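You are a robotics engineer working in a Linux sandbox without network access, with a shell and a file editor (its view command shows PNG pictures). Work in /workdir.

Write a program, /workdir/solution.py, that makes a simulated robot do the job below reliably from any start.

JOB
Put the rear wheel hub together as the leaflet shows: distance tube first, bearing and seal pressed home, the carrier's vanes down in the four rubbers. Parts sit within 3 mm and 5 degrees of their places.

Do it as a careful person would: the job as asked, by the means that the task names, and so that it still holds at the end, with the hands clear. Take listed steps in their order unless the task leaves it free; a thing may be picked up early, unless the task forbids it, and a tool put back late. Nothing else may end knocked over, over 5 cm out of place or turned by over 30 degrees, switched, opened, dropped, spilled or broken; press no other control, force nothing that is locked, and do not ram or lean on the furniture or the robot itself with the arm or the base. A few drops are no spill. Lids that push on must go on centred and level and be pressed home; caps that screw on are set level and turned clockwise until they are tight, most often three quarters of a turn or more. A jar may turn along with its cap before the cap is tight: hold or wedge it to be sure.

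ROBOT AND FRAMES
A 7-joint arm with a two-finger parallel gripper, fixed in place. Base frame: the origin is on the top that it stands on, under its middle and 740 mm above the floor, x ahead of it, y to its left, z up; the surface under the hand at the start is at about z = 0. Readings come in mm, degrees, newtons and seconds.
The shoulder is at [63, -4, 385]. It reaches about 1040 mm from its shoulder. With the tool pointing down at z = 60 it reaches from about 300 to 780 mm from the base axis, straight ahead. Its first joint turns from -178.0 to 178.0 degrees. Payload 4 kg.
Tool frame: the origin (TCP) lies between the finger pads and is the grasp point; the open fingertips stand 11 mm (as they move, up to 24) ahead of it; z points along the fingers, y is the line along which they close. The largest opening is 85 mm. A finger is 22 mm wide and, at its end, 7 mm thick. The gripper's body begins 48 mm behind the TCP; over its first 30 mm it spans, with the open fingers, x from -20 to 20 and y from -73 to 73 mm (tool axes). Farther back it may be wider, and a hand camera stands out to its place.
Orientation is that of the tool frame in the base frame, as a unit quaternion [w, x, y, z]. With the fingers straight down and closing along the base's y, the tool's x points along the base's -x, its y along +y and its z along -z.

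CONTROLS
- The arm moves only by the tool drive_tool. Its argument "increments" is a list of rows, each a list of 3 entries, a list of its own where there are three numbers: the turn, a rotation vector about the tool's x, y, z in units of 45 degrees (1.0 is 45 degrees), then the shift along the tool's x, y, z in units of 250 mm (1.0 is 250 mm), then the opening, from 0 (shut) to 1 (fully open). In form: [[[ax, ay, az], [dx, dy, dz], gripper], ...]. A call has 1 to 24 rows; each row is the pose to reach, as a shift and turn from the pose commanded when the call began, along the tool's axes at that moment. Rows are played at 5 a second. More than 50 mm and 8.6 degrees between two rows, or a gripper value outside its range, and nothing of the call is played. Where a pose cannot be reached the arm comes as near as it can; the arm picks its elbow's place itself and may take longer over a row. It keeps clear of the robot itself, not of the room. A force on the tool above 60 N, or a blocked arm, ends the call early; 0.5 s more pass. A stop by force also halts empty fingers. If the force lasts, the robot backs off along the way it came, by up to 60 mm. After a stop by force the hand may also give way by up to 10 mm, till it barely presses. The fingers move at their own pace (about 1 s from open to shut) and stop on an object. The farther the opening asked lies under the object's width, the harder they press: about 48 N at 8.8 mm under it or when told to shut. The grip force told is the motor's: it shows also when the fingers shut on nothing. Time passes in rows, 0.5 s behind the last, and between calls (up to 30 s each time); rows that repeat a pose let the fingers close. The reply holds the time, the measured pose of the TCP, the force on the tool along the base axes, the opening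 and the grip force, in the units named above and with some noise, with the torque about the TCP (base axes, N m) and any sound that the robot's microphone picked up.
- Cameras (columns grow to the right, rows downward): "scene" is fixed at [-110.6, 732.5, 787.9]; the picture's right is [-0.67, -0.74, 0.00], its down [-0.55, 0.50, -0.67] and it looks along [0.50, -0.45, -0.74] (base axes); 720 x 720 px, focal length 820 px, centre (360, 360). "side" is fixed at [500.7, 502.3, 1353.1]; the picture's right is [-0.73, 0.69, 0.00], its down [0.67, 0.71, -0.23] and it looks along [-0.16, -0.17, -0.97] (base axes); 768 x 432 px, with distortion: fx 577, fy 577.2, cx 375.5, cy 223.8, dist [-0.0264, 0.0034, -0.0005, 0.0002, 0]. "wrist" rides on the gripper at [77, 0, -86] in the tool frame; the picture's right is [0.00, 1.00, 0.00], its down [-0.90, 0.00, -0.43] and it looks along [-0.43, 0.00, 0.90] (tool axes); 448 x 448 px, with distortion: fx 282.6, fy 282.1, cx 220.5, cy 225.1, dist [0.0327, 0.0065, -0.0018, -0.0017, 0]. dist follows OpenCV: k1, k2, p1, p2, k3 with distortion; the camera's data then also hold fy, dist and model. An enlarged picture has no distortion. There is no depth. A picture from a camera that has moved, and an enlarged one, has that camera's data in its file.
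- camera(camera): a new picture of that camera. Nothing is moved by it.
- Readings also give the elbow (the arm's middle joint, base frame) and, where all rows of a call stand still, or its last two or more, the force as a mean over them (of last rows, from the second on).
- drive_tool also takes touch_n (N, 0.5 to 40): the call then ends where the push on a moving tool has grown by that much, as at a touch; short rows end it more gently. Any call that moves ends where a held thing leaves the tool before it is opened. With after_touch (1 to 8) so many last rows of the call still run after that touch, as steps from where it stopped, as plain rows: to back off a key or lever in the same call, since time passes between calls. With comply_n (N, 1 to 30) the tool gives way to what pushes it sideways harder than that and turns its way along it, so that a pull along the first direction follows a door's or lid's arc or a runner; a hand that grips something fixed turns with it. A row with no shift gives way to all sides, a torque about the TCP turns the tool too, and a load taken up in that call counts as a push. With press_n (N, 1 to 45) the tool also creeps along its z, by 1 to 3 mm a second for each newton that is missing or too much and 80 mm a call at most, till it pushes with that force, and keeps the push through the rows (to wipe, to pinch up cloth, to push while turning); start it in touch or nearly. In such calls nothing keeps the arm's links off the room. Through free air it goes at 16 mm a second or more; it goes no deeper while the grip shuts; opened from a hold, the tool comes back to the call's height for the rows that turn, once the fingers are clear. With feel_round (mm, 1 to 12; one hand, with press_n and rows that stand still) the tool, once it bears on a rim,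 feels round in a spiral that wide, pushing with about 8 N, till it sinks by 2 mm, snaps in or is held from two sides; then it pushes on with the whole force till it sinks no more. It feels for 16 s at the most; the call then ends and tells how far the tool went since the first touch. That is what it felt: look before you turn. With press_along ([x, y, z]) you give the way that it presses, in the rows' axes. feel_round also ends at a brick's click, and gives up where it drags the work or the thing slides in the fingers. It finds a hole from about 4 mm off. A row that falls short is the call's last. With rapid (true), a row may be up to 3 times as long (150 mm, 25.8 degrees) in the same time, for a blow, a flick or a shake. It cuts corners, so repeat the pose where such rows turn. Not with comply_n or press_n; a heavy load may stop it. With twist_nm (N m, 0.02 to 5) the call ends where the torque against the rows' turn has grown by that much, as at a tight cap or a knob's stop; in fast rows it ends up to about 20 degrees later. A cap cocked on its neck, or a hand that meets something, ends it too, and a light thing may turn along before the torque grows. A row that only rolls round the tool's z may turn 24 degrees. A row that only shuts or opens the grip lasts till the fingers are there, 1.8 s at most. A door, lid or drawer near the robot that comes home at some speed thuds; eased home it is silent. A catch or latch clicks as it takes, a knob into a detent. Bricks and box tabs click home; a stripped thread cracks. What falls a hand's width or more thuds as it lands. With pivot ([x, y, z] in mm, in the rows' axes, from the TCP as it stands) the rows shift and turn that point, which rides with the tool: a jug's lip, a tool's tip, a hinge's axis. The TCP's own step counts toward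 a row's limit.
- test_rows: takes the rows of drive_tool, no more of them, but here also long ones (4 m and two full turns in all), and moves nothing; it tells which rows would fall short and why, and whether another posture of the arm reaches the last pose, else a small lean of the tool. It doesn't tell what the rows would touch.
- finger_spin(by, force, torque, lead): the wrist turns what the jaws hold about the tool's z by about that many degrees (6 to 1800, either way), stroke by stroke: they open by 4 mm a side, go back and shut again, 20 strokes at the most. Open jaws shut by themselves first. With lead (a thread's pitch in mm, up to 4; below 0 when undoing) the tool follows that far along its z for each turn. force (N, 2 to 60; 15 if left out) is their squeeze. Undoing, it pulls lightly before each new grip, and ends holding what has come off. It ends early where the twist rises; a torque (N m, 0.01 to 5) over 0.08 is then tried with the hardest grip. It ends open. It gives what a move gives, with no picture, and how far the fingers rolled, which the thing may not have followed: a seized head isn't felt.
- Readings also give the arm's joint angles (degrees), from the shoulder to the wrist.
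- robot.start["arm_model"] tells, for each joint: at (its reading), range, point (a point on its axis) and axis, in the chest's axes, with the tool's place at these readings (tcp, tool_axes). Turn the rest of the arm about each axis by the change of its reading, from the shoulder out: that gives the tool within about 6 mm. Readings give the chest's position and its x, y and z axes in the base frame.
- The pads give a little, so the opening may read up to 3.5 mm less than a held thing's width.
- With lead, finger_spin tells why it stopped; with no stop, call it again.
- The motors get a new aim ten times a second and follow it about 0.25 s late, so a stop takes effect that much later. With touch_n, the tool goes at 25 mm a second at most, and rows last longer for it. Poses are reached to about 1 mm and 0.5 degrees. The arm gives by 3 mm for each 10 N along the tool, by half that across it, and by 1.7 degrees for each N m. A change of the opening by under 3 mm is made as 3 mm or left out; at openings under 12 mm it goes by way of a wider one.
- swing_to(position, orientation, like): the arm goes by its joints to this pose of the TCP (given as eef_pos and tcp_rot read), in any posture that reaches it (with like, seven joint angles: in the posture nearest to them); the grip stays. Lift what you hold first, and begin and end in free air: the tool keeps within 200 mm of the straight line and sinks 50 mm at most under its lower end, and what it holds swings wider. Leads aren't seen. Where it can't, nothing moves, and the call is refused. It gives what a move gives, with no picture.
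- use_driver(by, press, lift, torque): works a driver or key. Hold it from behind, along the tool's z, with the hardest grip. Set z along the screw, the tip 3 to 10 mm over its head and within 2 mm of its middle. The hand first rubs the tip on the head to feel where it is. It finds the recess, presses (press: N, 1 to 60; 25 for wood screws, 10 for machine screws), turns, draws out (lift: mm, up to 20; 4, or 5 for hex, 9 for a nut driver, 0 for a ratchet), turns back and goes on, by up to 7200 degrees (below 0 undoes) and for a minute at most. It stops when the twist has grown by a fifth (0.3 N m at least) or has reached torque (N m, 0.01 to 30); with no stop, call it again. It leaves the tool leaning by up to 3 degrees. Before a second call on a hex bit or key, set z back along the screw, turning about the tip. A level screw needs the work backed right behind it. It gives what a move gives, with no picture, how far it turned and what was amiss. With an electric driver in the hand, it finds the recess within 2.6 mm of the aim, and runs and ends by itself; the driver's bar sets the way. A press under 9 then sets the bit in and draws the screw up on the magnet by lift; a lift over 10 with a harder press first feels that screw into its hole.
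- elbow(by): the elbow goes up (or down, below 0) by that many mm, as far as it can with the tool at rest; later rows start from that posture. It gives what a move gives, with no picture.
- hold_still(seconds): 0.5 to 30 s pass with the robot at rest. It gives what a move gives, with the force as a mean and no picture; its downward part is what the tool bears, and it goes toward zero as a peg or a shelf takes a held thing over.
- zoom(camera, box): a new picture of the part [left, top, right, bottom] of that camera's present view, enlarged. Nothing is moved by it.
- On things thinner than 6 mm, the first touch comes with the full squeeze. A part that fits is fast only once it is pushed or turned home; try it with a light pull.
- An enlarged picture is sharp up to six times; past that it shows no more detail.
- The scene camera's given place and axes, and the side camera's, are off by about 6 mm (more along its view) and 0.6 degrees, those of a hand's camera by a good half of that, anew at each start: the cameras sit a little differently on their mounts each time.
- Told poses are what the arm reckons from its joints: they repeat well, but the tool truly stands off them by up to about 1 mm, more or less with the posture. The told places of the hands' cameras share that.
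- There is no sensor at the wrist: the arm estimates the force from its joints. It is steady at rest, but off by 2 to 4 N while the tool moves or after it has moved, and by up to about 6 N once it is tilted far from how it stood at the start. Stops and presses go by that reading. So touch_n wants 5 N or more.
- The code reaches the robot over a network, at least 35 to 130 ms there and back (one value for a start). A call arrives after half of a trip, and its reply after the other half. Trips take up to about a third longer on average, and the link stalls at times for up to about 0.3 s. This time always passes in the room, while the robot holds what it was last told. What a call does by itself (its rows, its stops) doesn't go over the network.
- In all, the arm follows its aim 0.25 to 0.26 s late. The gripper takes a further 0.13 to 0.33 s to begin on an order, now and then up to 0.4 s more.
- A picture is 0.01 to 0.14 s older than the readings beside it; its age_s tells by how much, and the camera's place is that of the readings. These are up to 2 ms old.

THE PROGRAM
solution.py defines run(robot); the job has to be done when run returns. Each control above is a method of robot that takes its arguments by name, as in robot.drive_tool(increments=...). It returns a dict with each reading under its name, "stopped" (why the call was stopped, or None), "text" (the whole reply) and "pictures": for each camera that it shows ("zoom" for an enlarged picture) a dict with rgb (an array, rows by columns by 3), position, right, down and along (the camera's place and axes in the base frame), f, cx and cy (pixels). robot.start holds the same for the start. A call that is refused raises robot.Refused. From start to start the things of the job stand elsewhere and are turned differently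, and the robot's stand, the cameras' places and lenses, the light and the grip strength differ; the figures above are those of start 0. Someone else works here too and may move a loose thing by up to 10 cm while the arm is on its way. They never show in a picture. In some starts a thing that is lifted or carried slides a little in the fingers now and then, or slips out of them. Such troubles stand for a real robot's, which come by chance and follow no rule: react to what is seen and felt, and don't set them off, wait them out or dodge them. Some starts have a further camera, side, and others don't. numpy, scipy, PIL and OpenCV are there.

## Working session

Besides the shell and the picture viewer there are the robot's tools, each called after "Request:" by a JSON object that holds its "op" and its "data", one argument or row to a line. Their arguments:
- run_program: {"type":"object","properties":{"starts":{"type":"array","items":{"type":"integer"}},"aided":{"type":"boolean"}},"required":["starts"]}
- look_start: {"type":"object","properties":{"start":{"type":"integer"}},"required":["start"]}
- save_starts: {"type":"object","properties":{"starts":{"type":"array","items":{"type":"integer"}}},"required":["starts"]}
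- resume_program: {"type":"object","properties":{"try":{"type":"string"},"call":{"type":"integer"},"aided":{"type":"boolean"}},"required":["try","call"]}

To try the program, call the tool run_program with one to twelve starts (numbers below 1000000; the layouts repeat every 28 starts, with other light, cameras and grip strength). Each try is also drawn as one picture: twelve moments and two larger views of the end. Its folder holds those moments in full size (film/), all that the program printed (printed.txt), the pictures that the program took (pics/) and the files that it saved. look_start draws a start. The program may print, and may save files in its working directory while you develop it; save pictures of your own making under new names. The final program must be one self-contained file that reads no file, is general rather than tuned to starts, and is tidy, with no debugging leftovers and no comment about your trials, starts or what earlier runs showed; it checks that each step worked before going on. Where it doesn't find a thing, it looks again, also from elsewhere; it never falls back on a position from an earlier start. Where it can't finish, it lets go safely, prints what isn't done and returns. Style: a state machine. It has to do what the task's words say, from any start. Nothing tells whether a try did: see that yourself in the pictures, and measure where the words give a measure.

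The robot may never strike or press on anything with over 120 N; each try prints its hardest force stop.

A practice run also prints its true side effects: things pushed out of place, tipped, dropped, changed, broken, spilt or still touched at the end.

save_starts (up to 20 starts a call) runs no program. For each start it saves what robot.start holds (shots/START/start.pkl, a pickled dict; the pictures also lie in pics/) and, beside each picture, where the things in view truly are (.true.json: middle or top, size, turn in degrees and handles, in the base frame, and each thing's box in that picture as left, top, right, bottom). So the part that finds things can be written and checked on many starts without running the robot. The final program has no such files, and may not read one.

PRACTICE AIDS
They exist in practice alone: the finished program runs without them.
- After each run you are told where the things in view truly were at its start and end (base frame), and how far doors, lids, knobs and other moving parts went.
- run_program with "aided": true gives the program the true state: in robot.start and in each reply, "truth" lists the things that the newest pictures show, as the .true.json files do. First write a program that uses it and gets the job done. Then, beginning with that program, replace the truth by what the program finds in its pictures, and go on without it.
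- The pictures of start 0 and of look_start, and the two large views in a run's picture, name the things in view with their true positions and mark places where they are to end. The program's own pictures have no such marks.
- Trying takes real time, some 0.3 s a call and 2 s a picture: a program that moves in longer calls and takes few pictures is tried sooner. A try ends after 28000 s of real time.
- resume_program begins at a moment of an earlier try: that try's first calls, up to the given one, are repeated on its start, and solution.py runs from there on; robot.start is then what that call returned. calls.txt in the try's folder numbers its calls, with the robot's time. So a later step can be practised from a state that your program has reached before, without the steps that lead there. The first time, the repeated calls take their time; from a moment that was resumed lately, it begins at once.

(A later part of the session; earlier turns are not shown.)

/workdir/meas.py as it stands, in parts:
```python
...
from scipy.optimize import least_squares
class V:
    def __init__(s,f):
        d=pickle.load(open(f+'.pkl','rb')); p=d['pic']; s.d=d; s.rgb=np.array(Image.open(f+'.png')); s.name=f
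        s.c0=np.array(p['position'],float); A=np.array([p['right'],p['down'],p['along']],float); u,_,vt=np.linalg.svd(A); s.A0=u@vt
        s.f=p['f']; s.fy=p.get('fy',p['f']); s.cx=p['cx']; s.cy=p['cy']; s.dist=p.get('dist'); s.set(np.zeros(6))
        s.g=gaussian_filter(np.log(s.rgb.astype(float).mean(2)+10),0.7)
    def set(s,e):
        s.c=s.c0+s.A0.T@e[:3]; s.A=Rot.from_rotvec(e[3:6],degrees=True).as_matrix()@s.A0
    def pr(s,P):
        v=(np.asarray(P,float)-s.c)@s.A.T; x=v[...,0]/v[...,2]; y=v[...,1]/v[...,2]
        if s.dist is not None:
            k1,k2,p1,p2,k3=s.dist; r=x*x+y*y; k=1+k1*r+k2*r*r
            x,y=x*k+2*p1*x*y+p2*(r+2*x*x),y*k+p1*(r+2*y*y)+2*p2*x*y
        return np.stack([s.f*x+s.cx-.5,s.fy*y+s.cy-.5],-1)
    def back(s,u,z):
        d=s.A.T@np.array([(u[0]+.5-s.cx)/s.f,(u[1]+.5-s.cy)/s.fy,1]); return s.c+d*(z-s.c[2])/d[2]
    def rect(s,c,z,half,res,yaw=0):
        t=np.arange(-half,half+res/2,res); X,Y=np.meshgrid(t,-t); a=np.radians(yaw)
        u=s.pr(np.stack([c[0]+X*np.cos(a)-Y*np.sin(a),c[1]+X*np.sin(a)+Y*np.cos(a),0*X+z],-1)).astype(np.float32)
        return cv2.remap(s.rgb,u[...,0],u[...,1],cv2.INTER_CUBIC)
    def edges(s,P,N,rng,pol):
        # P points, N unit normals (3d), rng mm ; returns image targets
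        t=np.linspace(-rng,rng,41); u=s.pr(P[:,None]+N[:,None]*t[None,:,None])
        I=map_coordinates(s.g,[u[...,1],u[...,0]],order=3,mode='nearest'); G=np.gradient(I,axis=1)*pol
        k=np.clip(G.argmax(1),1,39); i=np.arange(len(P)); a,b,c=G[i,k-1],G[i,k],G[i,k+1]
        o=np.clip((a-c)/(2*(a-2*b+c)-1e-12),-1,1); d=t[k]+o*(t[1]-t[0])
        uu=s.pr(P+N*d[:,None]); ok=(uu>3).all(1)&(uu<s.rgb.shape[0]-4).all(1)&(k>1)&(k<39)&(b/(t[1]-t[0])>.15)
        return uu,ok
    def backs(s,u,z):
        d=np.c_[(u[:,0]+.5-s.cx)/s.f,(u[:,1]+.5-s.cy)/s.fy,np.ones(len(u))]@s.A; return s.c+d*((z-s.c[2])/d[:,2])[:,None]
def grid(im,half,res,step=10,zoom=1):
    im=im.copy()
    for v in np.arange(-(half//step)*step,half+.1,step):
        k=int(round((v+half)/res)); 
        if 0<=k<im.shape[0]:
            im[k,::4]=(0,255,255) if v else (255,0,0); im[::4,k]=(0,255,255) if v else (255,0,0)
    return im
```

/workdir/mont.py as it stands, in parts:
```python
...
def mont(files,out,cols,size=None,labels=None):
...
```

View /workdir/t/a.png

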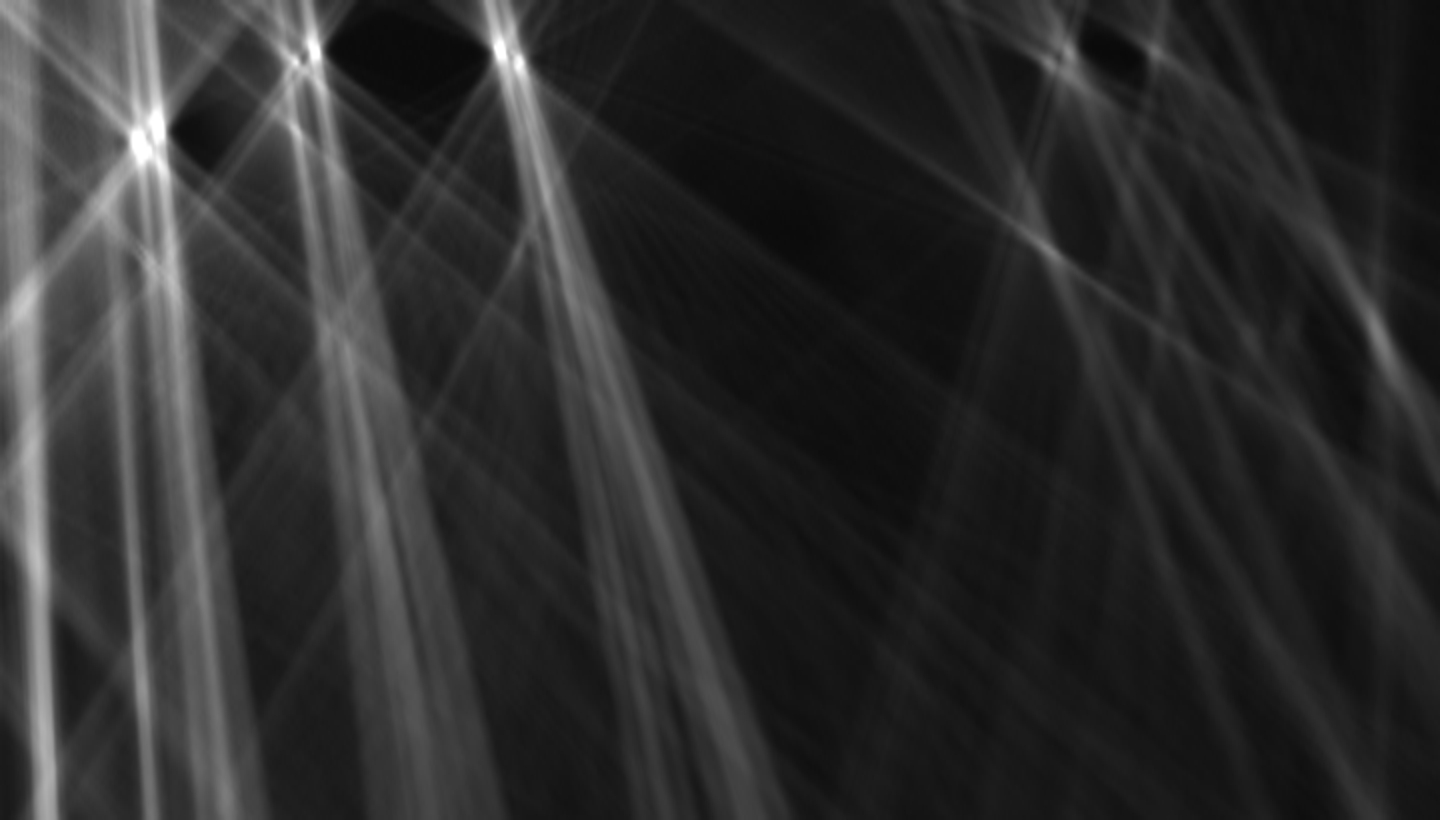

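```bash
cd /workdir; cat >> meas.py <<'E'
def ring(step=3):
    th=np.radians(np.arange(0,360,step)+1); return np.c_[np.cos(th),np.sin(th),0*th]
def sweep(views,c,rs,zs,Us,cap=.08):
    S=np.zeros((len(zs),len(rs)))
    for v in views:
        for i,z in enumerate(zs):
            P=np.array([c[0],c[1],z])+Us[None]*rs[:,None,None]; u=v.pr(P)
            I=map_coordinates(v.g,[u[...,1],u[...,0]],order=1,mode='nearest')
            S[i]+=np.clip(np.gradient(I,axis=0),-cap,cap).mean(1)
    return S/len(views)
def peaks(S,rs,zs,n=25):
    from scipy.ndimage import maximum_filter
    A=abs(S); m=(A==maximum_filter(A,(9,5))); L=sorted([(A[i,j],rs[j],zs[i],S[i,j]) for i,j in zip(*np.nonzero(m))])[::-1][:n]
    print('; '.join('r %.1f z %.1f s %.0f'%(r,z,s*1000) for _,r,z,s in sorted(L,key=lambda t:t[1])))
def centre(views,c,z,rs,span=3):
    U=ring(6); best=None
    for sp,st in ((span,.4),(.4,.08)):
        o=[]
        for dx in np.arange(-sp,sp+.01,st):
            for dy in np.arange(-sp,sp+.01,st):
                o.append((np.sum(sweep(views,[c[0]+dx,c[1]+dy],rs,[z],U,.05)**4),c[0]+dx,c[1]+dy))
        c=max(o)[1:]
    return c
E
cat > t/m6.py <<'E'
import sys; sys.path.insert(0,'.')
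from meas import *; from mont import mont
R='runs/006_start8/'; x=np.load('t/e8b.npy'); dz=-1.4
ims=[]
for names,c,z,rs in ((['carc0','carc1'],[626,378],54,np.arange(6,26,.1)),(['bear0','bear1'],[608,55],12,np.arange(4,20,.1)),(['seal0','seal1'],[678,145],9,np.arange(10,20,.1)),(['collar0','collar1'],[585,-5],25,np.arange(4,15,.1)),(['tube0','tube1'],[486,20],55,np.arange(4,12,.1))):
    vs=[V(R+n) for n in names]
    for v in vs: v.set(x[:6])
    for v in vs:
        cc=centre([v],c,z+dz,rs); print(v.name,np.round(cc,2)); 
        zs=np.arange(z-(22 if z==54 else 3),z+2,.25); 
        if 'car' in v.name or v.name[-1]=='0': S=sweep([v],cc,rs,zs+dz,ring()); peaks(S,rs,zs,14 if z==54 else 9)
        else: S=sweep([v],cc,rs,[z+dz],ring()); peaks(S,rs,[z],9)
    if z==54:
        v=V(R+'car1'); v.set(x[:6]); rs=np.arange(25,75,.1); zs=np.arange(10,45,.25); S=sweep([v],cc,rs,zs+dz,ring()); peaks(S,rs,zs,12)
        for zz in (28,33,38): ims.append(grid(v.rect(cc,zz+dz,75,.25,-69),75,.25))
for k in (1,2,4):
    v=V(R+f'rub{k}'); v.set(x[:6]); v.rgb=(255*(v.rgb/255)**.45).astype(np.uint8); ims.append(grid(v.rect([401,-4],28+dz,42,.14,-142),42,.14,5))
mont(ims,'t/a.png',3)
E
python3 t/m6.py
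```

```text
runs/006_start8/carc0 [626.52 377.4 ]
r 9.0 z 42.8 s 77; r 9.2 z 44.2 s 80; r 9.3 z 44.2 s 80; r 9.3 z 44.0 s 80; r 9.4 z 44.0 s 80; r 9.4 z 43.8 s 80; r 10.6 z 44.2 s -80; r 10.6 z 44.0 s -80; r 10.6 z 43.8 s -80; r 12.7 z 41.0 s 78; r 15.5 z 48.2 s 80; r 15.6 z 48.5 s 80; r 18.8 z 54.0 s 80; r 23.7 z 54.0 s -80
runs/006_start8/carc1 [628.84 378.84]
r 8.2 z 38.2 s 32; r 8.6 z 48.2 s 80; r 9.0 z 49.2 s 76; r 10.2 z 49.2 s -80; r 10.7 z 48.2 s -79; r 12.3 z 46.5 s 67; r 12.9 z 46.2 s -51; r 13.5 z 50.8 s 44; r 13.6 z 45.2 s -35; r 14.0 z 50.0 s 51; r 14.4 z 49.2 s 53; r 15.1 z 53.8 s 79; r 16.3 z 55.8 s -50; r 17.0 z 54.8 s -41
r 25.2 z 37.5 s 18; r 25.2 z 31.0 s 15; r 26.0 z 29.8 s 14; r 26.7 z 35.2 s 13; r 27.1 z 43.0 s 14; r 27.9 z 33.5 s 13; r 33.2 z 30.5 s -17; r 34.5 z 34.2 s -36; r 35.3 z 37.5 s -23; r 36.0 z 26.5 s -13; r 36.2 z 40.8 s -21; r 65.3 z 36.5 s -15
runs/006_start8/bear0 [608.68  54.72]
r 6.1 z 11.8 s 76; r 6.5 z 13.0 s 65; r 8.7 z 13.0 s -70; r 9.2 z 11.8 s -71; r 11.7 z 9.5 s 54; r 12.5 z 9.8 s -63; r 15.0 z 12.0 s 74; r 15.5 z 13.0 s 57; r 17.8 z 12.8 s -52
runs/006_start8/bear1 [607.88  55.04]
r 6.4 z 12.0 s 80; r 6.5 z 12.0 s 80; r 6.6 z 12.0 s 80; r 8.7 z 12.0 s -80; r 8.8 z 12.0 s -80; r 8.9 z 12.0 s -80; r 15.6 z 12.0 s 80; r 15.7 z 12.0 s 80; r 17.9 z 12.0 s -78
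runs/006_start8/seal0 [676.92 144.72]
r 12.8 z 7.8 s 53; r 13.7 z 9.0 s 62; r 14.3 z 6.2 s 30; r 14.8 z 9.0 s -80; r 14.9 z 9.0 s -80; r 15.1 z 7.5 s 28; r 15.8 z 9.2 s 80; r 17.3 z 9.0 s 37; r 17.6 z 8.5 s 40
runs/006_start8/seal1 [676.76 144.96]
r 10.5 z 9.0 s -4; r 11.7 z 9.0 s 25; r 12.4 z 9.0 s 12; r 13.8 z 9.0 s 45; r 15.0 z 9.0 s -80; r 15.9 z 9.0 s 80; r 17.0 z 9.0 s 7; r 17.7 z 9.0 s -24; r 18.7 z 9.0 s 4
runs/006_start8/collar0 [585.44  -5.84]
r 6.2 z 24.8 s 80; r 6.3 z 24.8 s 80; r 6.3 z 24.5 s 80; r 6.4 z 24.5 s 80; r 6.5 z 25.2 s 80; r 6.6 z 25.0 s 80; r 11.4 z 25.2 s -80; r 11.4 z 25.0 s -80; r 12.2 z 23.5 s -44
runs/006_start8/collar1 [585.36  -5.44]
r 5.0 z 25.0 s 25; r 5.8 z 25.0 s 28; r 6.4 z 25.0 s 80; r 6.5 z 25.0 s 80; r 6.6 z 25.0 s 80; r 11.3 z 25.0 s -80; r 11.4 z 25.0 s -80; r 11.5 z 25.0 s -80; r 12.2 z 25.0 s 43
runs/006_start8/tube0 [485.56  19.88]
r 6.2 z 54.8 s 80; r 6.2 z 54.5 s 80; r 6.3 z 54.8 s 80; r 6.3 z 54.5 s 80; r 6.3 z 54.2 s 80; r 6.4 z 54.5 s 80; r 9.1 z 55.0 s -80; r 9.9 z 53.5 s -49; r 10.4 z 53.5 s 30
runs/006_start8/tube1 [485.56  20.12]
r 4.2 z 55.0 s 33; r 5.0 z 55.0 s 20; r 6.3 z 55.0 s 80; r 6.4 z 55.0 s 80; r 6.5 z 55.0 s 80; r 6.6 z 55.0 s 80; r 9.1 z 55.0 s -80; r 9.2 z 55.0 s -80; r 9.3 z 55.0 s -80
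```

View /workdir/t/a.png

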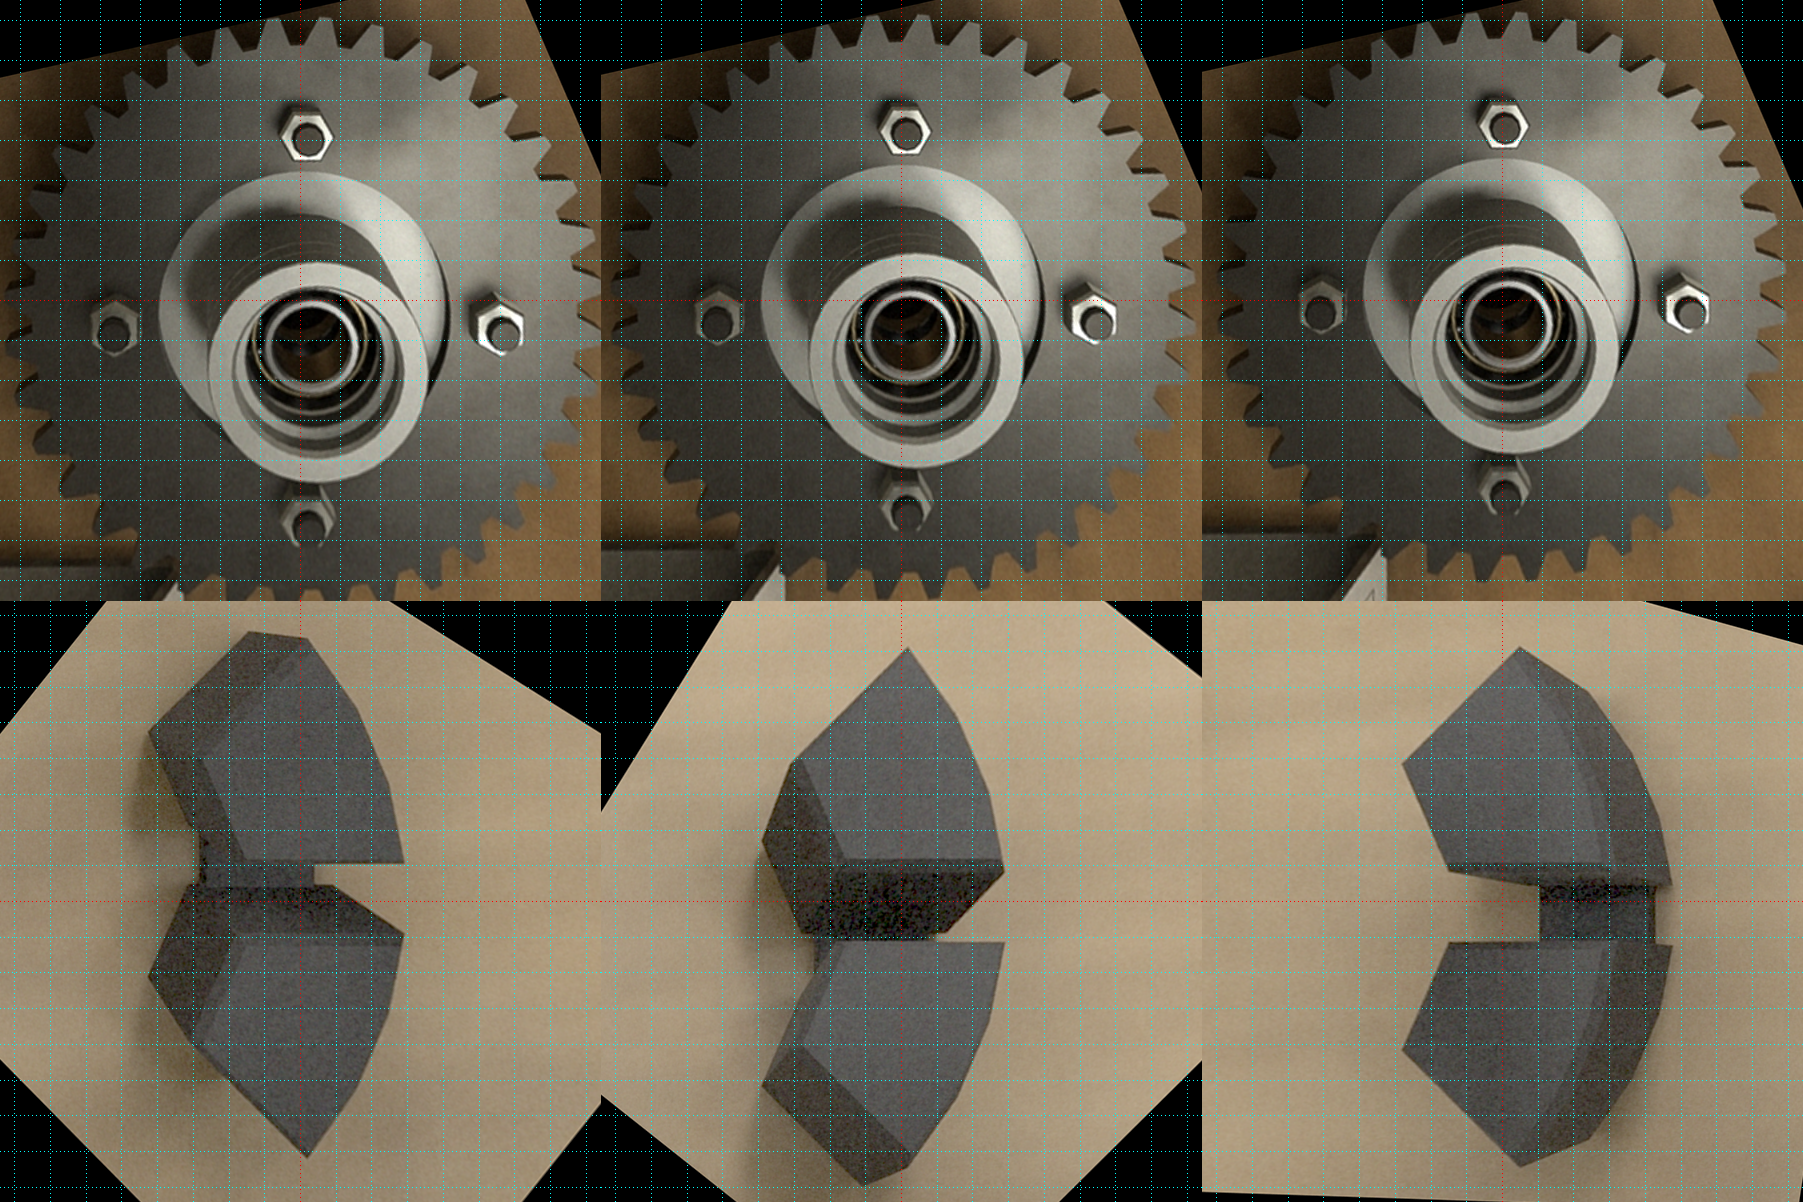

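```bash
cd /workdir; cat > t/m7.py <<'E'
import sys; sys.path.insert(0,'.')
from meas import *; from mont import mont
from scipy.spatial import ConvexHull
np.set_printoptions(suppress=True,linewidth=200)
R='runs/006_start8/'; x=np.load('t/e8b.npy'); dz=-1.4
vs=[V(R+f'rub{k}') for k in range(6)]; pts=[]
for v in vs:
    v.set(x[:6]); r=gaussian_filter(v.rgb[...,0].astype(float)-.5*v.rgb[...,2],.8); big=cv2.resize(r,None,fx=4,fy=4,interpolation=cv2.INTER_CUBIC)
    dark=np.percentile(r,8)
    m=(big<dark+14).astype(np.uint8); m=cv2.morphologyEx(m,cv2.MORPH_OPEN,np.ones((9,9)))
    c=max(cv2.findContours(m,cv2.RETR_EXTERNAL,cv2.CHAIN_APPROX_NONE)[0],key=len)[::8,0].astype(float)
    c=(c+.5)/4-.5; t=np.roll(c,-3,0)-np.roll(c,3,0); n=np.c_[-t[:,1],t[:,0]]; n/=np.linalg.norm(n,axis=1)[:,None]
    s=np.linspace(-3,3,25); I=map_coordinates(r,[c[:,1,None]+n[:,1,None]*s,c[:,0,None]+n[:,0,None]*s],order=3); G=abs(np.gradient(I,axis=1)); k=G.argmax(1); ok=G.max(1)>1.5
    pts.append((c+n*s[k][:,None])[ok])
base=np.array([[-9,4.3],[15.4,4.3],[13.4,15.5],[9,27],[1,37],[-15.4,20.5]])
def shape(p):
    B=p[3:15].reshape(6,2); T=p[15:27].reshape(6,2); h=p[27]; B0=p[28:40].reshape(6,2); h0=p[40]; w=p[41:45]
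    blk=np.r_[np.c_[B0,np.zeros(6)],np.c_[B,np.full(6,h0)],np.c_[B,np.full(6,h)],np.c_[T,np.full(6,28)]]
    web=np.array([[a,b,c] for a in w[:2] for b in(-6,6) for c in w[2:]])
    return [blk,blk*[1,-1,1],web]
def res(p):
    o=[]; M=Rot.from_euler('z',p[2],degrees=True).as_matrix()
    for v,c in zip(vs,pts):
        D=[]
        for S in shape(p):
            e=ConvexHull(v.pr(S@M.T+[p[0],p[1],dz])).equations; D.append((c@e[:,:2].T+e[:,2]).max(1))
        o.append(np.min(D,0))
    return np.r_[np.concatenate(o),(p[3:]-p0[3:])*.3,(p[5]+p[13])*30]
cen=base.mean(0)
p0=np.r_[401,-4,-142,base.ravel(),(cen+(base-cen)*.92).ravel(),25,(cen+(base-cen)*.96).ravel(),2,-6,13,0,3]
p=least_squares(res,p0,loss='soft_l1',f_scale=.5).x
print(p[:3].round(2)); print(p[3:15].reshape(6,2).round(2).tolist(),p[15:27].reshape(6,2).round(2).tolist(),p[27],p[28:40].reshape(6,2).round(2).tolist(),p[40:],np.median(abs(res(p))),np.percentile(abs(res(p)),95))
ims=[]
M=Rot.from_euler('z',p[2],degrees=True).as_matrix()
for v in vs:
    im=cv2.resize((255*(v.rgb/255)**.45).astype(np.uint8),None,fx=1.33,fy=1.33)
    for S in shape(p)[:2]:
        u=(v.pr(S@M.T+[p[0],p[1],dz])+.5)*1.33-.5
        for k,col in ((0,(0,0,255)),(2,(255,0,0)),(3,(0,255,0))): cv2.polylines(im,[np.int32(u[6*k:6*k+6]*16)],True,col,1,cv2.LINE_AA,4)
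    ims.append(im)
mont(ims,'t/a.png',3)
E
python3 t/m7.py
```

```text
[ 400.83   -3.83 -141.96]
[[-8.64, 4.89], [15.4, 4.97], [13.35, 15.84], [8.54, 27.12], [1.37, 37.04], [-15.4, 20.3]] [[-7.8, 5.96], [14.13, 5.41], [12.08, 15.93], [7.65, 26.36], [1.58, 34.98], [-13.53, 19.83]] 25.61245770506911 [[-8.48, 5.49], [14.51, 5.52], [12.55, 16.09], [8.34, 26.65], [1.67, 36.14], [-14.17, 20.45]] [ 2.60400927 -6.31403498 11.89293709  0.40155514  3.27435518] 0.37619659394823657 1.9281280095110929
```

View /workdir/t/a.png

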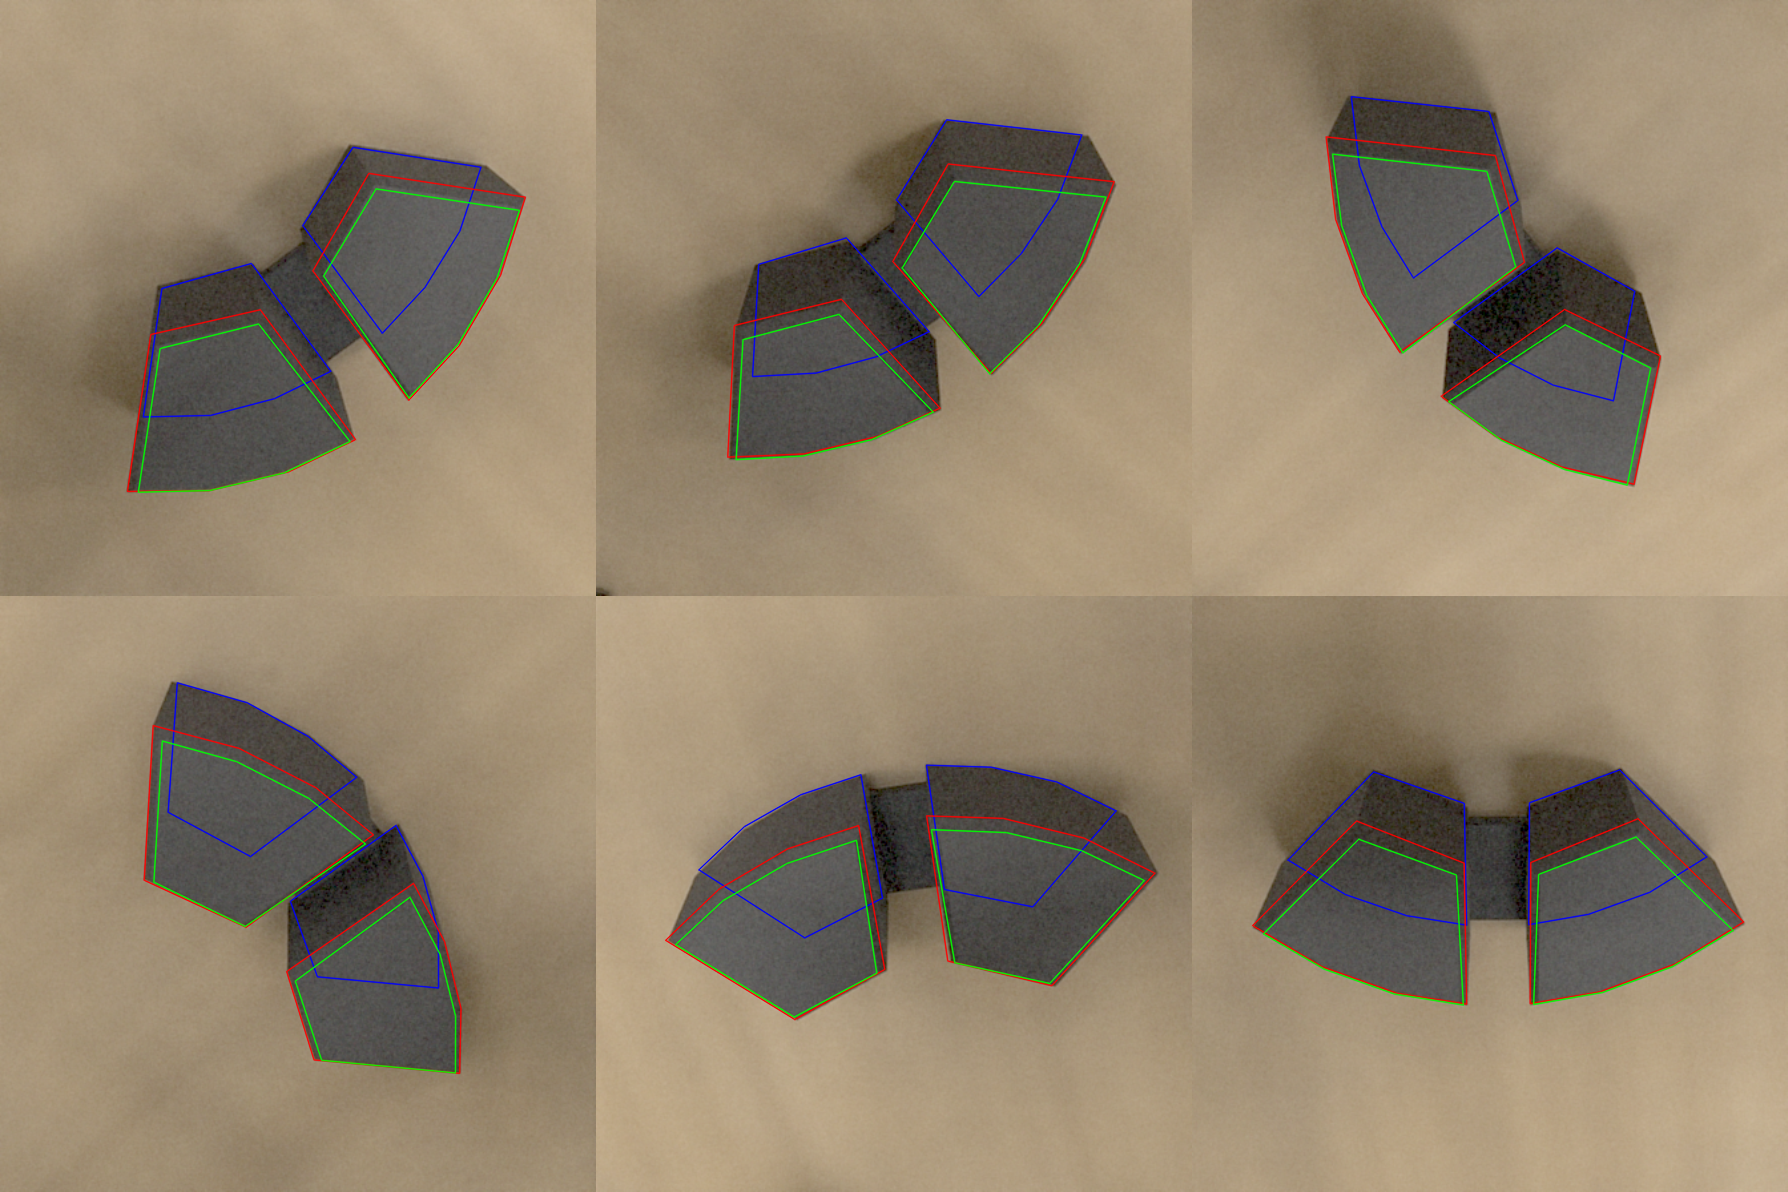

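```bash
cd /workdir; cat > t/m8.py <<'E'
import sys; sys.path.insert(0,'.')
from meas import *; from mont import mont
np.set_printoptions(suppress=True,linewidth=200)
x=np.load('t/e8b.npy'); ims=[]
for n in ('fing','fing60','fing37','fing20','fing0'):
    v=V('runs/007_start8/'+n); v.set(x[:6]); q=v.d['rot']; Rt=Rot.from_quat([*q[1:],q[0]]).as_matrix(); p=np.array(v.d['eef'])
    t=np.arange(-50,50.1,1/6); Y,Z=np.meshgrid(t,-t-10)
    u=v.pr(np.stack([0*Y+11,Y,Z],-1)@Rt.T+p).astype(np.float32)
    im=cv2.remap((255*(v.rgb/255)**.5).astype(np.uint8),u[...,0],u[...,1],cv2.INTER_CUBIC); im=grid(im,50,1/6,10); ims.append(im)
v=V('runs/006_start8/base0'); v.set(x[:6]); ims.append(grid(v.rect([100,0],100,200,2/3),200,2/3,20))
mont(ims,'t/a.png',3)
for n in ('hubc5','hubc6','hub5'):
    v=V('runs/006_start8/'+n); v.set(x[:6]); t=np.arange(-5,5,.05)
    for a in (0,90,180,270):
        M=Rot.from_euler('z',a,degrees=True).as_matrix(); S,T=np.meshgrid(np.arange(31,36,.25),t); u=v.pr(np.stack([S,T,0*S],-1)@M.T+x[6:9]); I=map_coordinates(v.g,[u[...,1],u[...,0]],order=3).mean(1); G=np.gradient(I)
        from scipy.signal import find_peaks
        print(n,a,[(round(t[k],2),int(G[k]*1000)) for k in find_peaks(abs(G),height=.006)[0]])
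E
python3 t/m8.py | sed 's/np.float64//g'
```

```text
hubc5 0 [((-2.55), -103), ((-1.65), 104), ((-0.85), -131), ((-0.25), -132), ((0.45), -132), ((1.1), -129), ((1.45), -118), ((1.65), -154), ((2.3), -92), ((2.95), -103), ((3.4), 8), ((3.65), -113), ((3.9), 6), ((4.3), -119)]
hubc5 90 [((-2.5), -70), ((-1.6), 93), ((1.45), -110), ((2.55), -15), ((3.3), 15), ((3.85), 14), ((4.25), 12)]
hubc5 180 [((-4.75), -8), ((-3.85), -22), ((-3.1), -6), ((-2.65), 15), ((-1.75), 137), ((1.4), -110), ((2.3), 111)]
hubc5 270 [((-3.95), -8), ((-3.0), -146), ((-2.75), -111), ((-2.45), -107), ((-1.85), 129), ((-1.7), 130), ((-1.15), -135), ((-0.5), -135), ((0.15), -135), ((0.8), -135), ((1.45), -201), ((2.05), -80), ((2.25), 75), ((2.7), -134), ((3.4), -132), ((4.0), -132), ((4.7), -132)]
hubc6 0 [((-2.55), -95), ((-1.65), 96), ((1.5), -146), ((2.45), 31), ((3.2), 15)]
hubc6 90 [((-2.6), -71), ((-1.7), 102), ((1.4), -113), ((3.45), 16), ((4.5), 9)]
hubc6 180 [((-4.85), -6), ((-3.4), -23), ((-1.75), 141), ((1.35), -88), ((2.3), 89)]
hubc6 270 [((-4.5), -6), ((-3.85), -9), ((-2.6), -93), ((-1.8), 106), ((-1.65), 138), ((-1.1), -136), ((-0.45), -136), ((0.2), -136), ((0.85), -136), ((1.45), -222), ((2.1), -91), ((2.3), 78), ((2.8), -134), ((3.45), -134), ((4.1), -133), ((4.75), -134)]
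hub5 0 [((-2.55), -44), ((-1.7), 47), ((1.5), -69), ((2.35), 31), ((3.75), 7)]
hub5 90 [((-2.05), -32), ((-1.25), 42), ((1.95), -51), ((2.85), 7), ((4.5), 8)]
hub5 180 [((-3.2), -9), ((-1.65), 62), ((1.55), -48), ((2.35), 49)]
hub5 270 [((-3.0), -60), ((-2.15), 79), ((1.1), -70), ((1.85), 62)]
```

View /workdir/t/a.png

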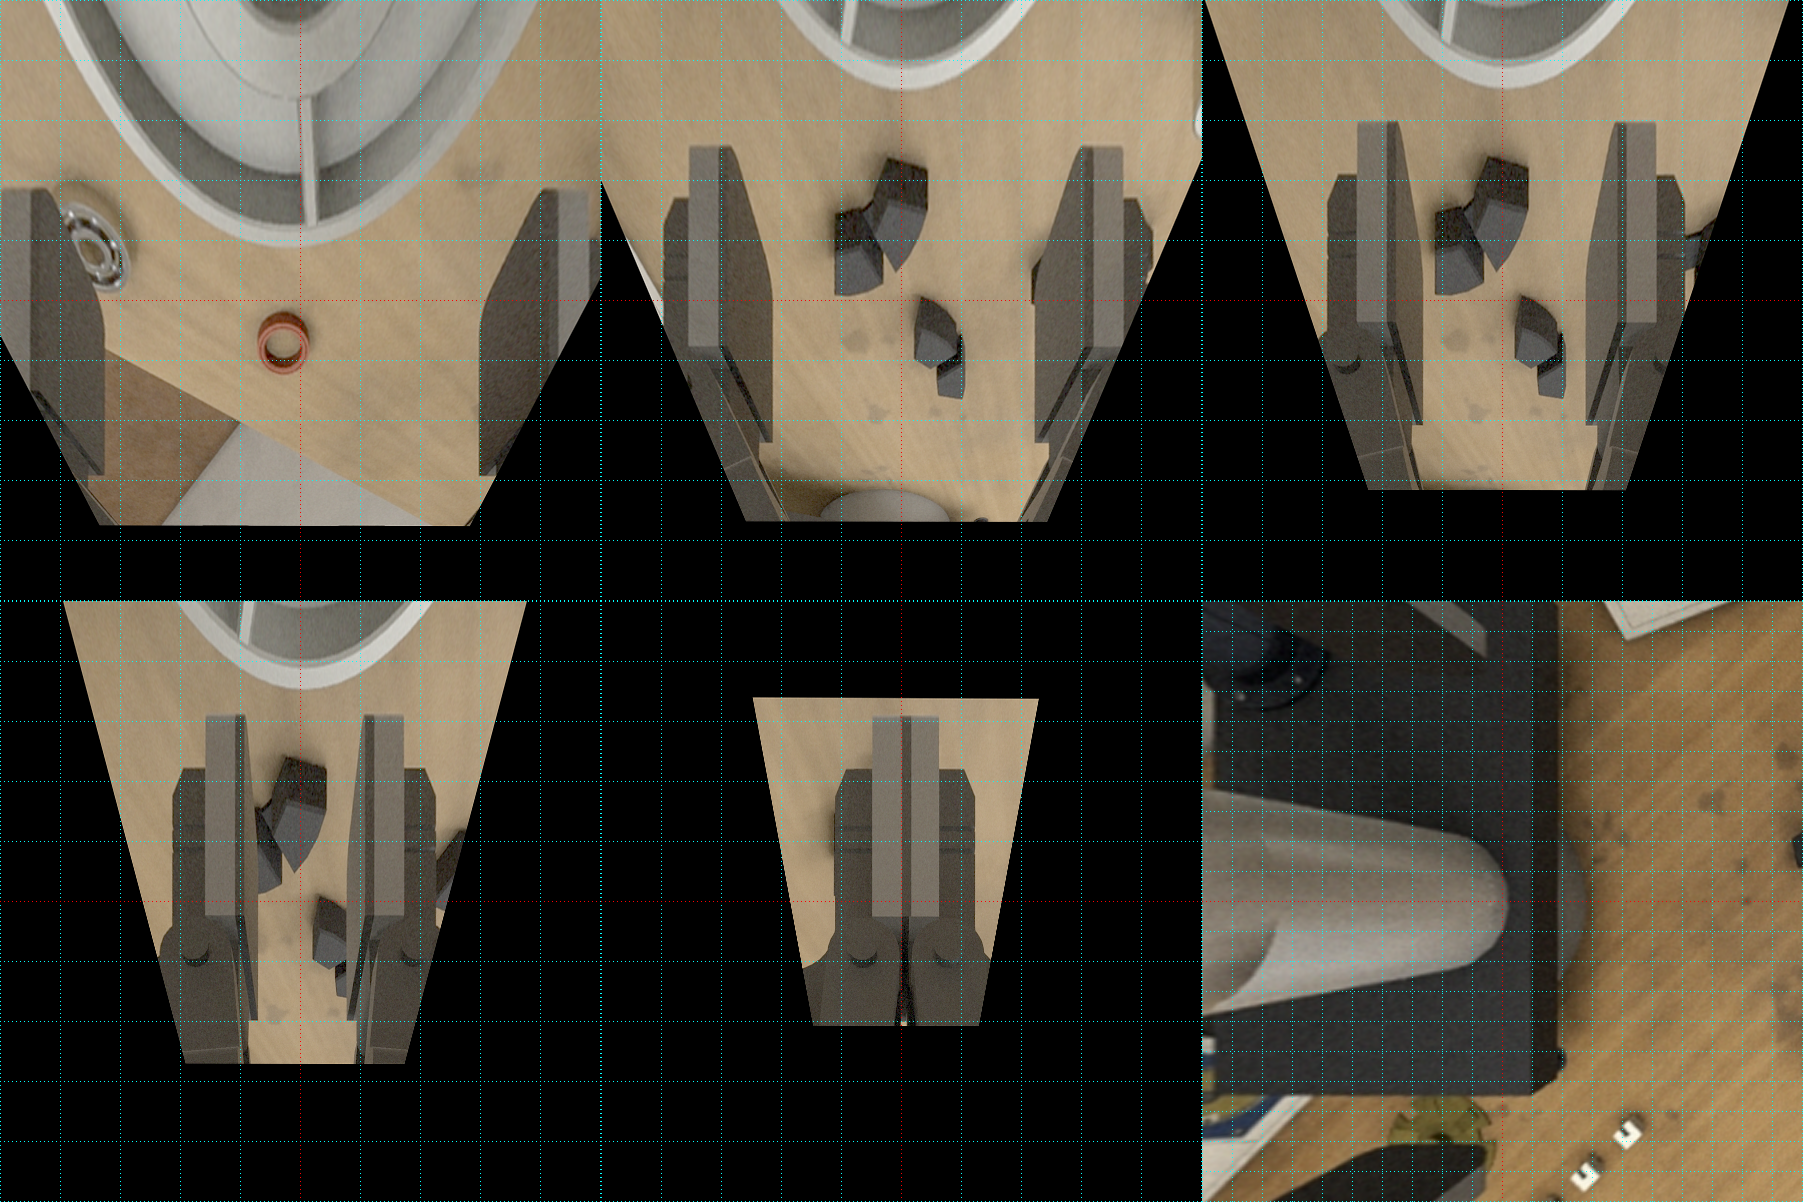

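```bash
cd /workdir; cat > t/m9.py <<'E'
import sys; sys.path.insert(0,'.')
from meas import *
import glob
np.set_printoptions(suppress=True,linewidth=200)
for R in ('runs/007_start8/','runs/007_start5/'):
  for n in [f'hub{k}' for k in range(12)]+['fing','fing37']:
    v=V(R+n); q=v.d['rot']; Rt=Rot.from_quat([*q[1:],q[0]]).as_matrix(); p=np.array(v.d['eef'])
    M=np.array([[0,1,0],[-.9026,0,-.4305],[-.4305,0,.9026]]); Rc=v.A0.T@M
    print(n,p,(Rc.T@(v.c0-p)).round(2),(v.c0-p-Rc@[77,0,-85.5]).round(2),Rot.from_matrix(Rt.T@Rc).as_rotvec(degrees=True).round(2))
E
python3 t/m9.py
```

```text
hub0 [509.1 174.8 290.1] [ 76.45   1.28 -85.08] [-0.05 -1.39 -0.42] [ 0.01  0.02 -0.05]
hub1 [508.7 175.2 170.2] [ 76.58   1.09 -84.83] [ 0.   -1.16 -0.67] [ 0.03  0.05 -0.06]
hub2 [484.4 240.8 169.7] [ 76.14   1.1  -85.38] [-0.39 -1.34 -0.13] [ 0.01  0.02 -0.1 ]
hub3 [534.4 109.9 168.8] [ 76.4    1.35 -85.24] [-0.07 -1.48 -0.26] [ 0.    0.04 -0.01]
hub4 [452.6 153.1 170. ] [ 76.17   1.26 -84.9 ] [-0.32 -1.47 -0.6 ] [ 0.    0.08 -0.02]
hub5 [509.7 174.7 110.2] [ 76.38   1.26 -85.01] [-0.12 -1.39 -0.49] [-0.02  0.07 -0.01]
hub6 [508.8 175.1 109.2] [ 75.88  -0.26 -85.13] [ 0.17 -1.14 -0.37] [ 0.04  0.02 -0.03]
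hub7 [508.5 175.2 110.8] [ 77.93   0.53 -85.22] [-0.16 -1.06 -0.28] [-0.02 -0.07 -0.02]
hub8 [508.7 174.5 110.4] [ 77.37  -0.54 -84.89] [ 0.19 -0.63 -0.61] [-0.03 -0.   -0.1 ]
hub9 [486.4 230.4 200.1] [ 77.93   0.5  -85.16] [-0.12 -1.05 -0.35] [-0.02 -0.02 -0.01]
hub10 [530.8 119.2 199.9] [ 75.53  -0.35 -85.  ] [ 0.22 -1.5  -0.5 ] [-0.04  0.01 -0.02]
hub11 [508.6 174.8 170.2] [ 76.62  -0.98 -85.11] [ 0.23 -1.02 -0.39] [-0.09 -0.04 -0.02]
fing [508.6 174.8 170.2] [ 76.64  -0.88 -85.  ] [ 0.23 -0.92 -0.5 ] [-0.09 -0.03 -0.02]
fing37 [508.9 174.7 230.2] [ 76.14   0.82 -84.87] [-0.5  -1.08 -0.63] [0.   0.02 0.03]
hub0 [ 415.8 -252.3  290.1] [ 75.34   0.15 -84.72] [-1.44  0.83 -0.79] [-0.06 -0.04  0.07]
hub1 [ 415.8 -252.1  169.9] [ 75.37   0.29 -84.86] [-1.5   0.71 -0.63] [-0.05 -0.02  0.13]
hub2 [ 457.4 -194.9  170. ] [ 75.57   0.41 -84.66] [-1.41  0.5  -0.83] [-0.07 -0.02  0.04]
hub3 [ 374.6 -309.3  169.6] [ 75.53   0.24 -84.65] [-1.34  0.65 -0.85] [-0.01  0.04  0.06]
hub4 [ 366.8 -217.2  170.1] [ 75.6    0.33 -85.34] [-1.33  0.55 -0.17] [-0.06  0.    0.05]
hub5 [ 416.2 -251.8  109.7] [ 75.46   0.3  -84.78] [-1.43  0.65 -0.71] [0.01 0.08 0.12]
hub6 [ 415.8 -251.8  110.2] [ 76.39  -1.5  -84.89] [-1.57  0.37 -0.62] [ 0.05 -0.04  0.04]
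hub7 [ 415.7 -251.9  109.9] [ 77.32   1.35 -84.6 ] [-1.28  0.52 -0.91] [-0.01  0.11 -0.03]
hub8 [ 416.7 -251.4  110.6] [ 78.48   0.08 -84.77] [-1.47  0.22 -0.72] [0.07 0.03 0.08]
hub9 [ 451.2 -203.2  199. ] [ 77.19   1.38 -84.87] [-1.23  0.64 -0.63] [-0.06  0.04  0.1 ]
hub10 [ 381.7 -301.   200.1] [ 76.27  -1.53 -84.74] [-1.67  0.29 -0.76] [0.06 0.02 0.05]
hub11 [ 416.6 -251.5  170.3] [ 77.96  -1.17 -84.6 ] [-1.46  0.39 -0.9 ] [ 0.06 -0.    0.05]
fing [ 416.6 -251.5  170.3] [ 78.04  -1.12 -84.61] [-1.45  0.48 -0.88] [ 0.06 -0.01  0.05]
fing37 [ 415.9 -251.9  229.7] [ 75.33   0.29 -84.93] [-1.53  0.73 -0.58] [-0.02 -0.02  0.05]
```

```bash
cd /workdir; sed -i 's|        s.f=p\[.f.\]; s.fy|        if EEF and s.rgb.shape[0]==448: s.c0=np.array(d["eef"])+s.A0.T@np.array([[0,1,0],[-.9026,0,-.4305],[-.4305,0,.9026]])@[77,0,-85.5]\n&|' meas.py; sed -i 's/^class V:/EEF=True\nclass V:/' meas.py; python3 t/m4.py; python3 t/m5.py | head -3
```

```text
8 [ -1.37   0.05  13.48  -0.34   0.12  -0.19 509.06 174.41  28.95  19.69  57.33  11.6   71.74  71.83  77.12] 0.09
[[-0.01 -0.13  0.19  0.04  0.09 -0.03  0.02 -0.05 -0.08 -0.2  -0.04  0.18]
 [ 0.06 -0.03 -0.03 -0.01  0.02  0.07 -0.04  0.06 -0.3   0.07  0.02 -0.08]
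 [-0.02  0.22 -0.14 -0.13  0.02  0.16 -0.12 -0.05  0.03 -0.03  0.12  0.09]
 [ 0.03  0.03  0.04  0.04  0.03  0.04  0.04  0.04  0.05  0.07  0.03  0.04]]
2 [  0.57   6.34  -6.05  -0.07  -0.08  -0.11 441.83 165.82  28.97  19.71  57.39  11.85  91.46  91.57  56.6 ] 0.079
[[-0.19  0.14  0.03  0.11 -0.05 -0.06 -0.1   0.1   0.04  0.07 -0.03  0.02]
 [-0.01  0.04  0.   -0.   -0.02 -0.15  0.01  0.09  0.14 -0.09 -0.08  0.14]
 [-0.36  0.16  0.03 -0.08 -0.03  0.13 -0.12  0.03  0.19  0.08  0.17 -0.12]
 [ 0.03  0.03  0.03  0.04  0.04  0.06  0.03  0.06  0.09  0.03  0.03  0.06]]
5 [   0.29    0.42    5.2    -0.16   -0.1     0.12  416.   -251.94   28.97   19.68   57.34   11.79   75.39   75.49   67.82] 0.078
[[ 0.05  0.01 -0.04 -0.07 -0.1  -0.06 -0.11  0.07  0.29  0.06  0.1  -0.02]
 [ 0.01 -0.11  0.03 -0.17  0.03 -0.15  0.08 -0.06 -0.17 -0.03  0.09  0.  ]
 [ 0.24 -0.01  0.07  0.29 -0.42 -0.09 -0.17  0.2   0.08  0.08  0.06 -0.09]
 [ 0.03  0.04  0.05  0.06  0.05  0.06  0.05  0.05  0.06  0.04  0.04  0.04]]
11 [ -0.24   5.09  -1.85  -0.36  -0.05   0.1  418.26 179.9   28.99  19.72  57.39  12.02  79.79  79.93  62.25] 0.084
[[ 0.05 -0.08  0.1  -0.02  0.16  0.01 -0.01  0.06  0.04 -0.16  0.1  -0.04]
 [ 0.05 -0.01  0.04  0.02  0.01 -0.04 -0.05 -0.05 -0.11  0.12 -0.08  0.03]
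 [ 0.01  0.04 -0.11  0.07 -0.04  0.22 -0.04  0.12 -0.01 -0.12  0.03 -0.22]
 [ 0.05  0.03  0.04  0.05  0.04  0.04  0.04  0.04  0.05  0.04  0.04  0.05]]
[ -1.69   2.44   8.61  -0.33   0.03  -0.42 509.   174.    77.16] 0.13612129522461203
[ -1.48   2.68   8.15  -0.36   0.1   -0.18 509.01 174.42  77.73] 0.09815506307406707
[ -1.47   2.7    8.13  -0.37   0.1   -0.17 509.01 174.43  77.77] 0.097433488227324
```

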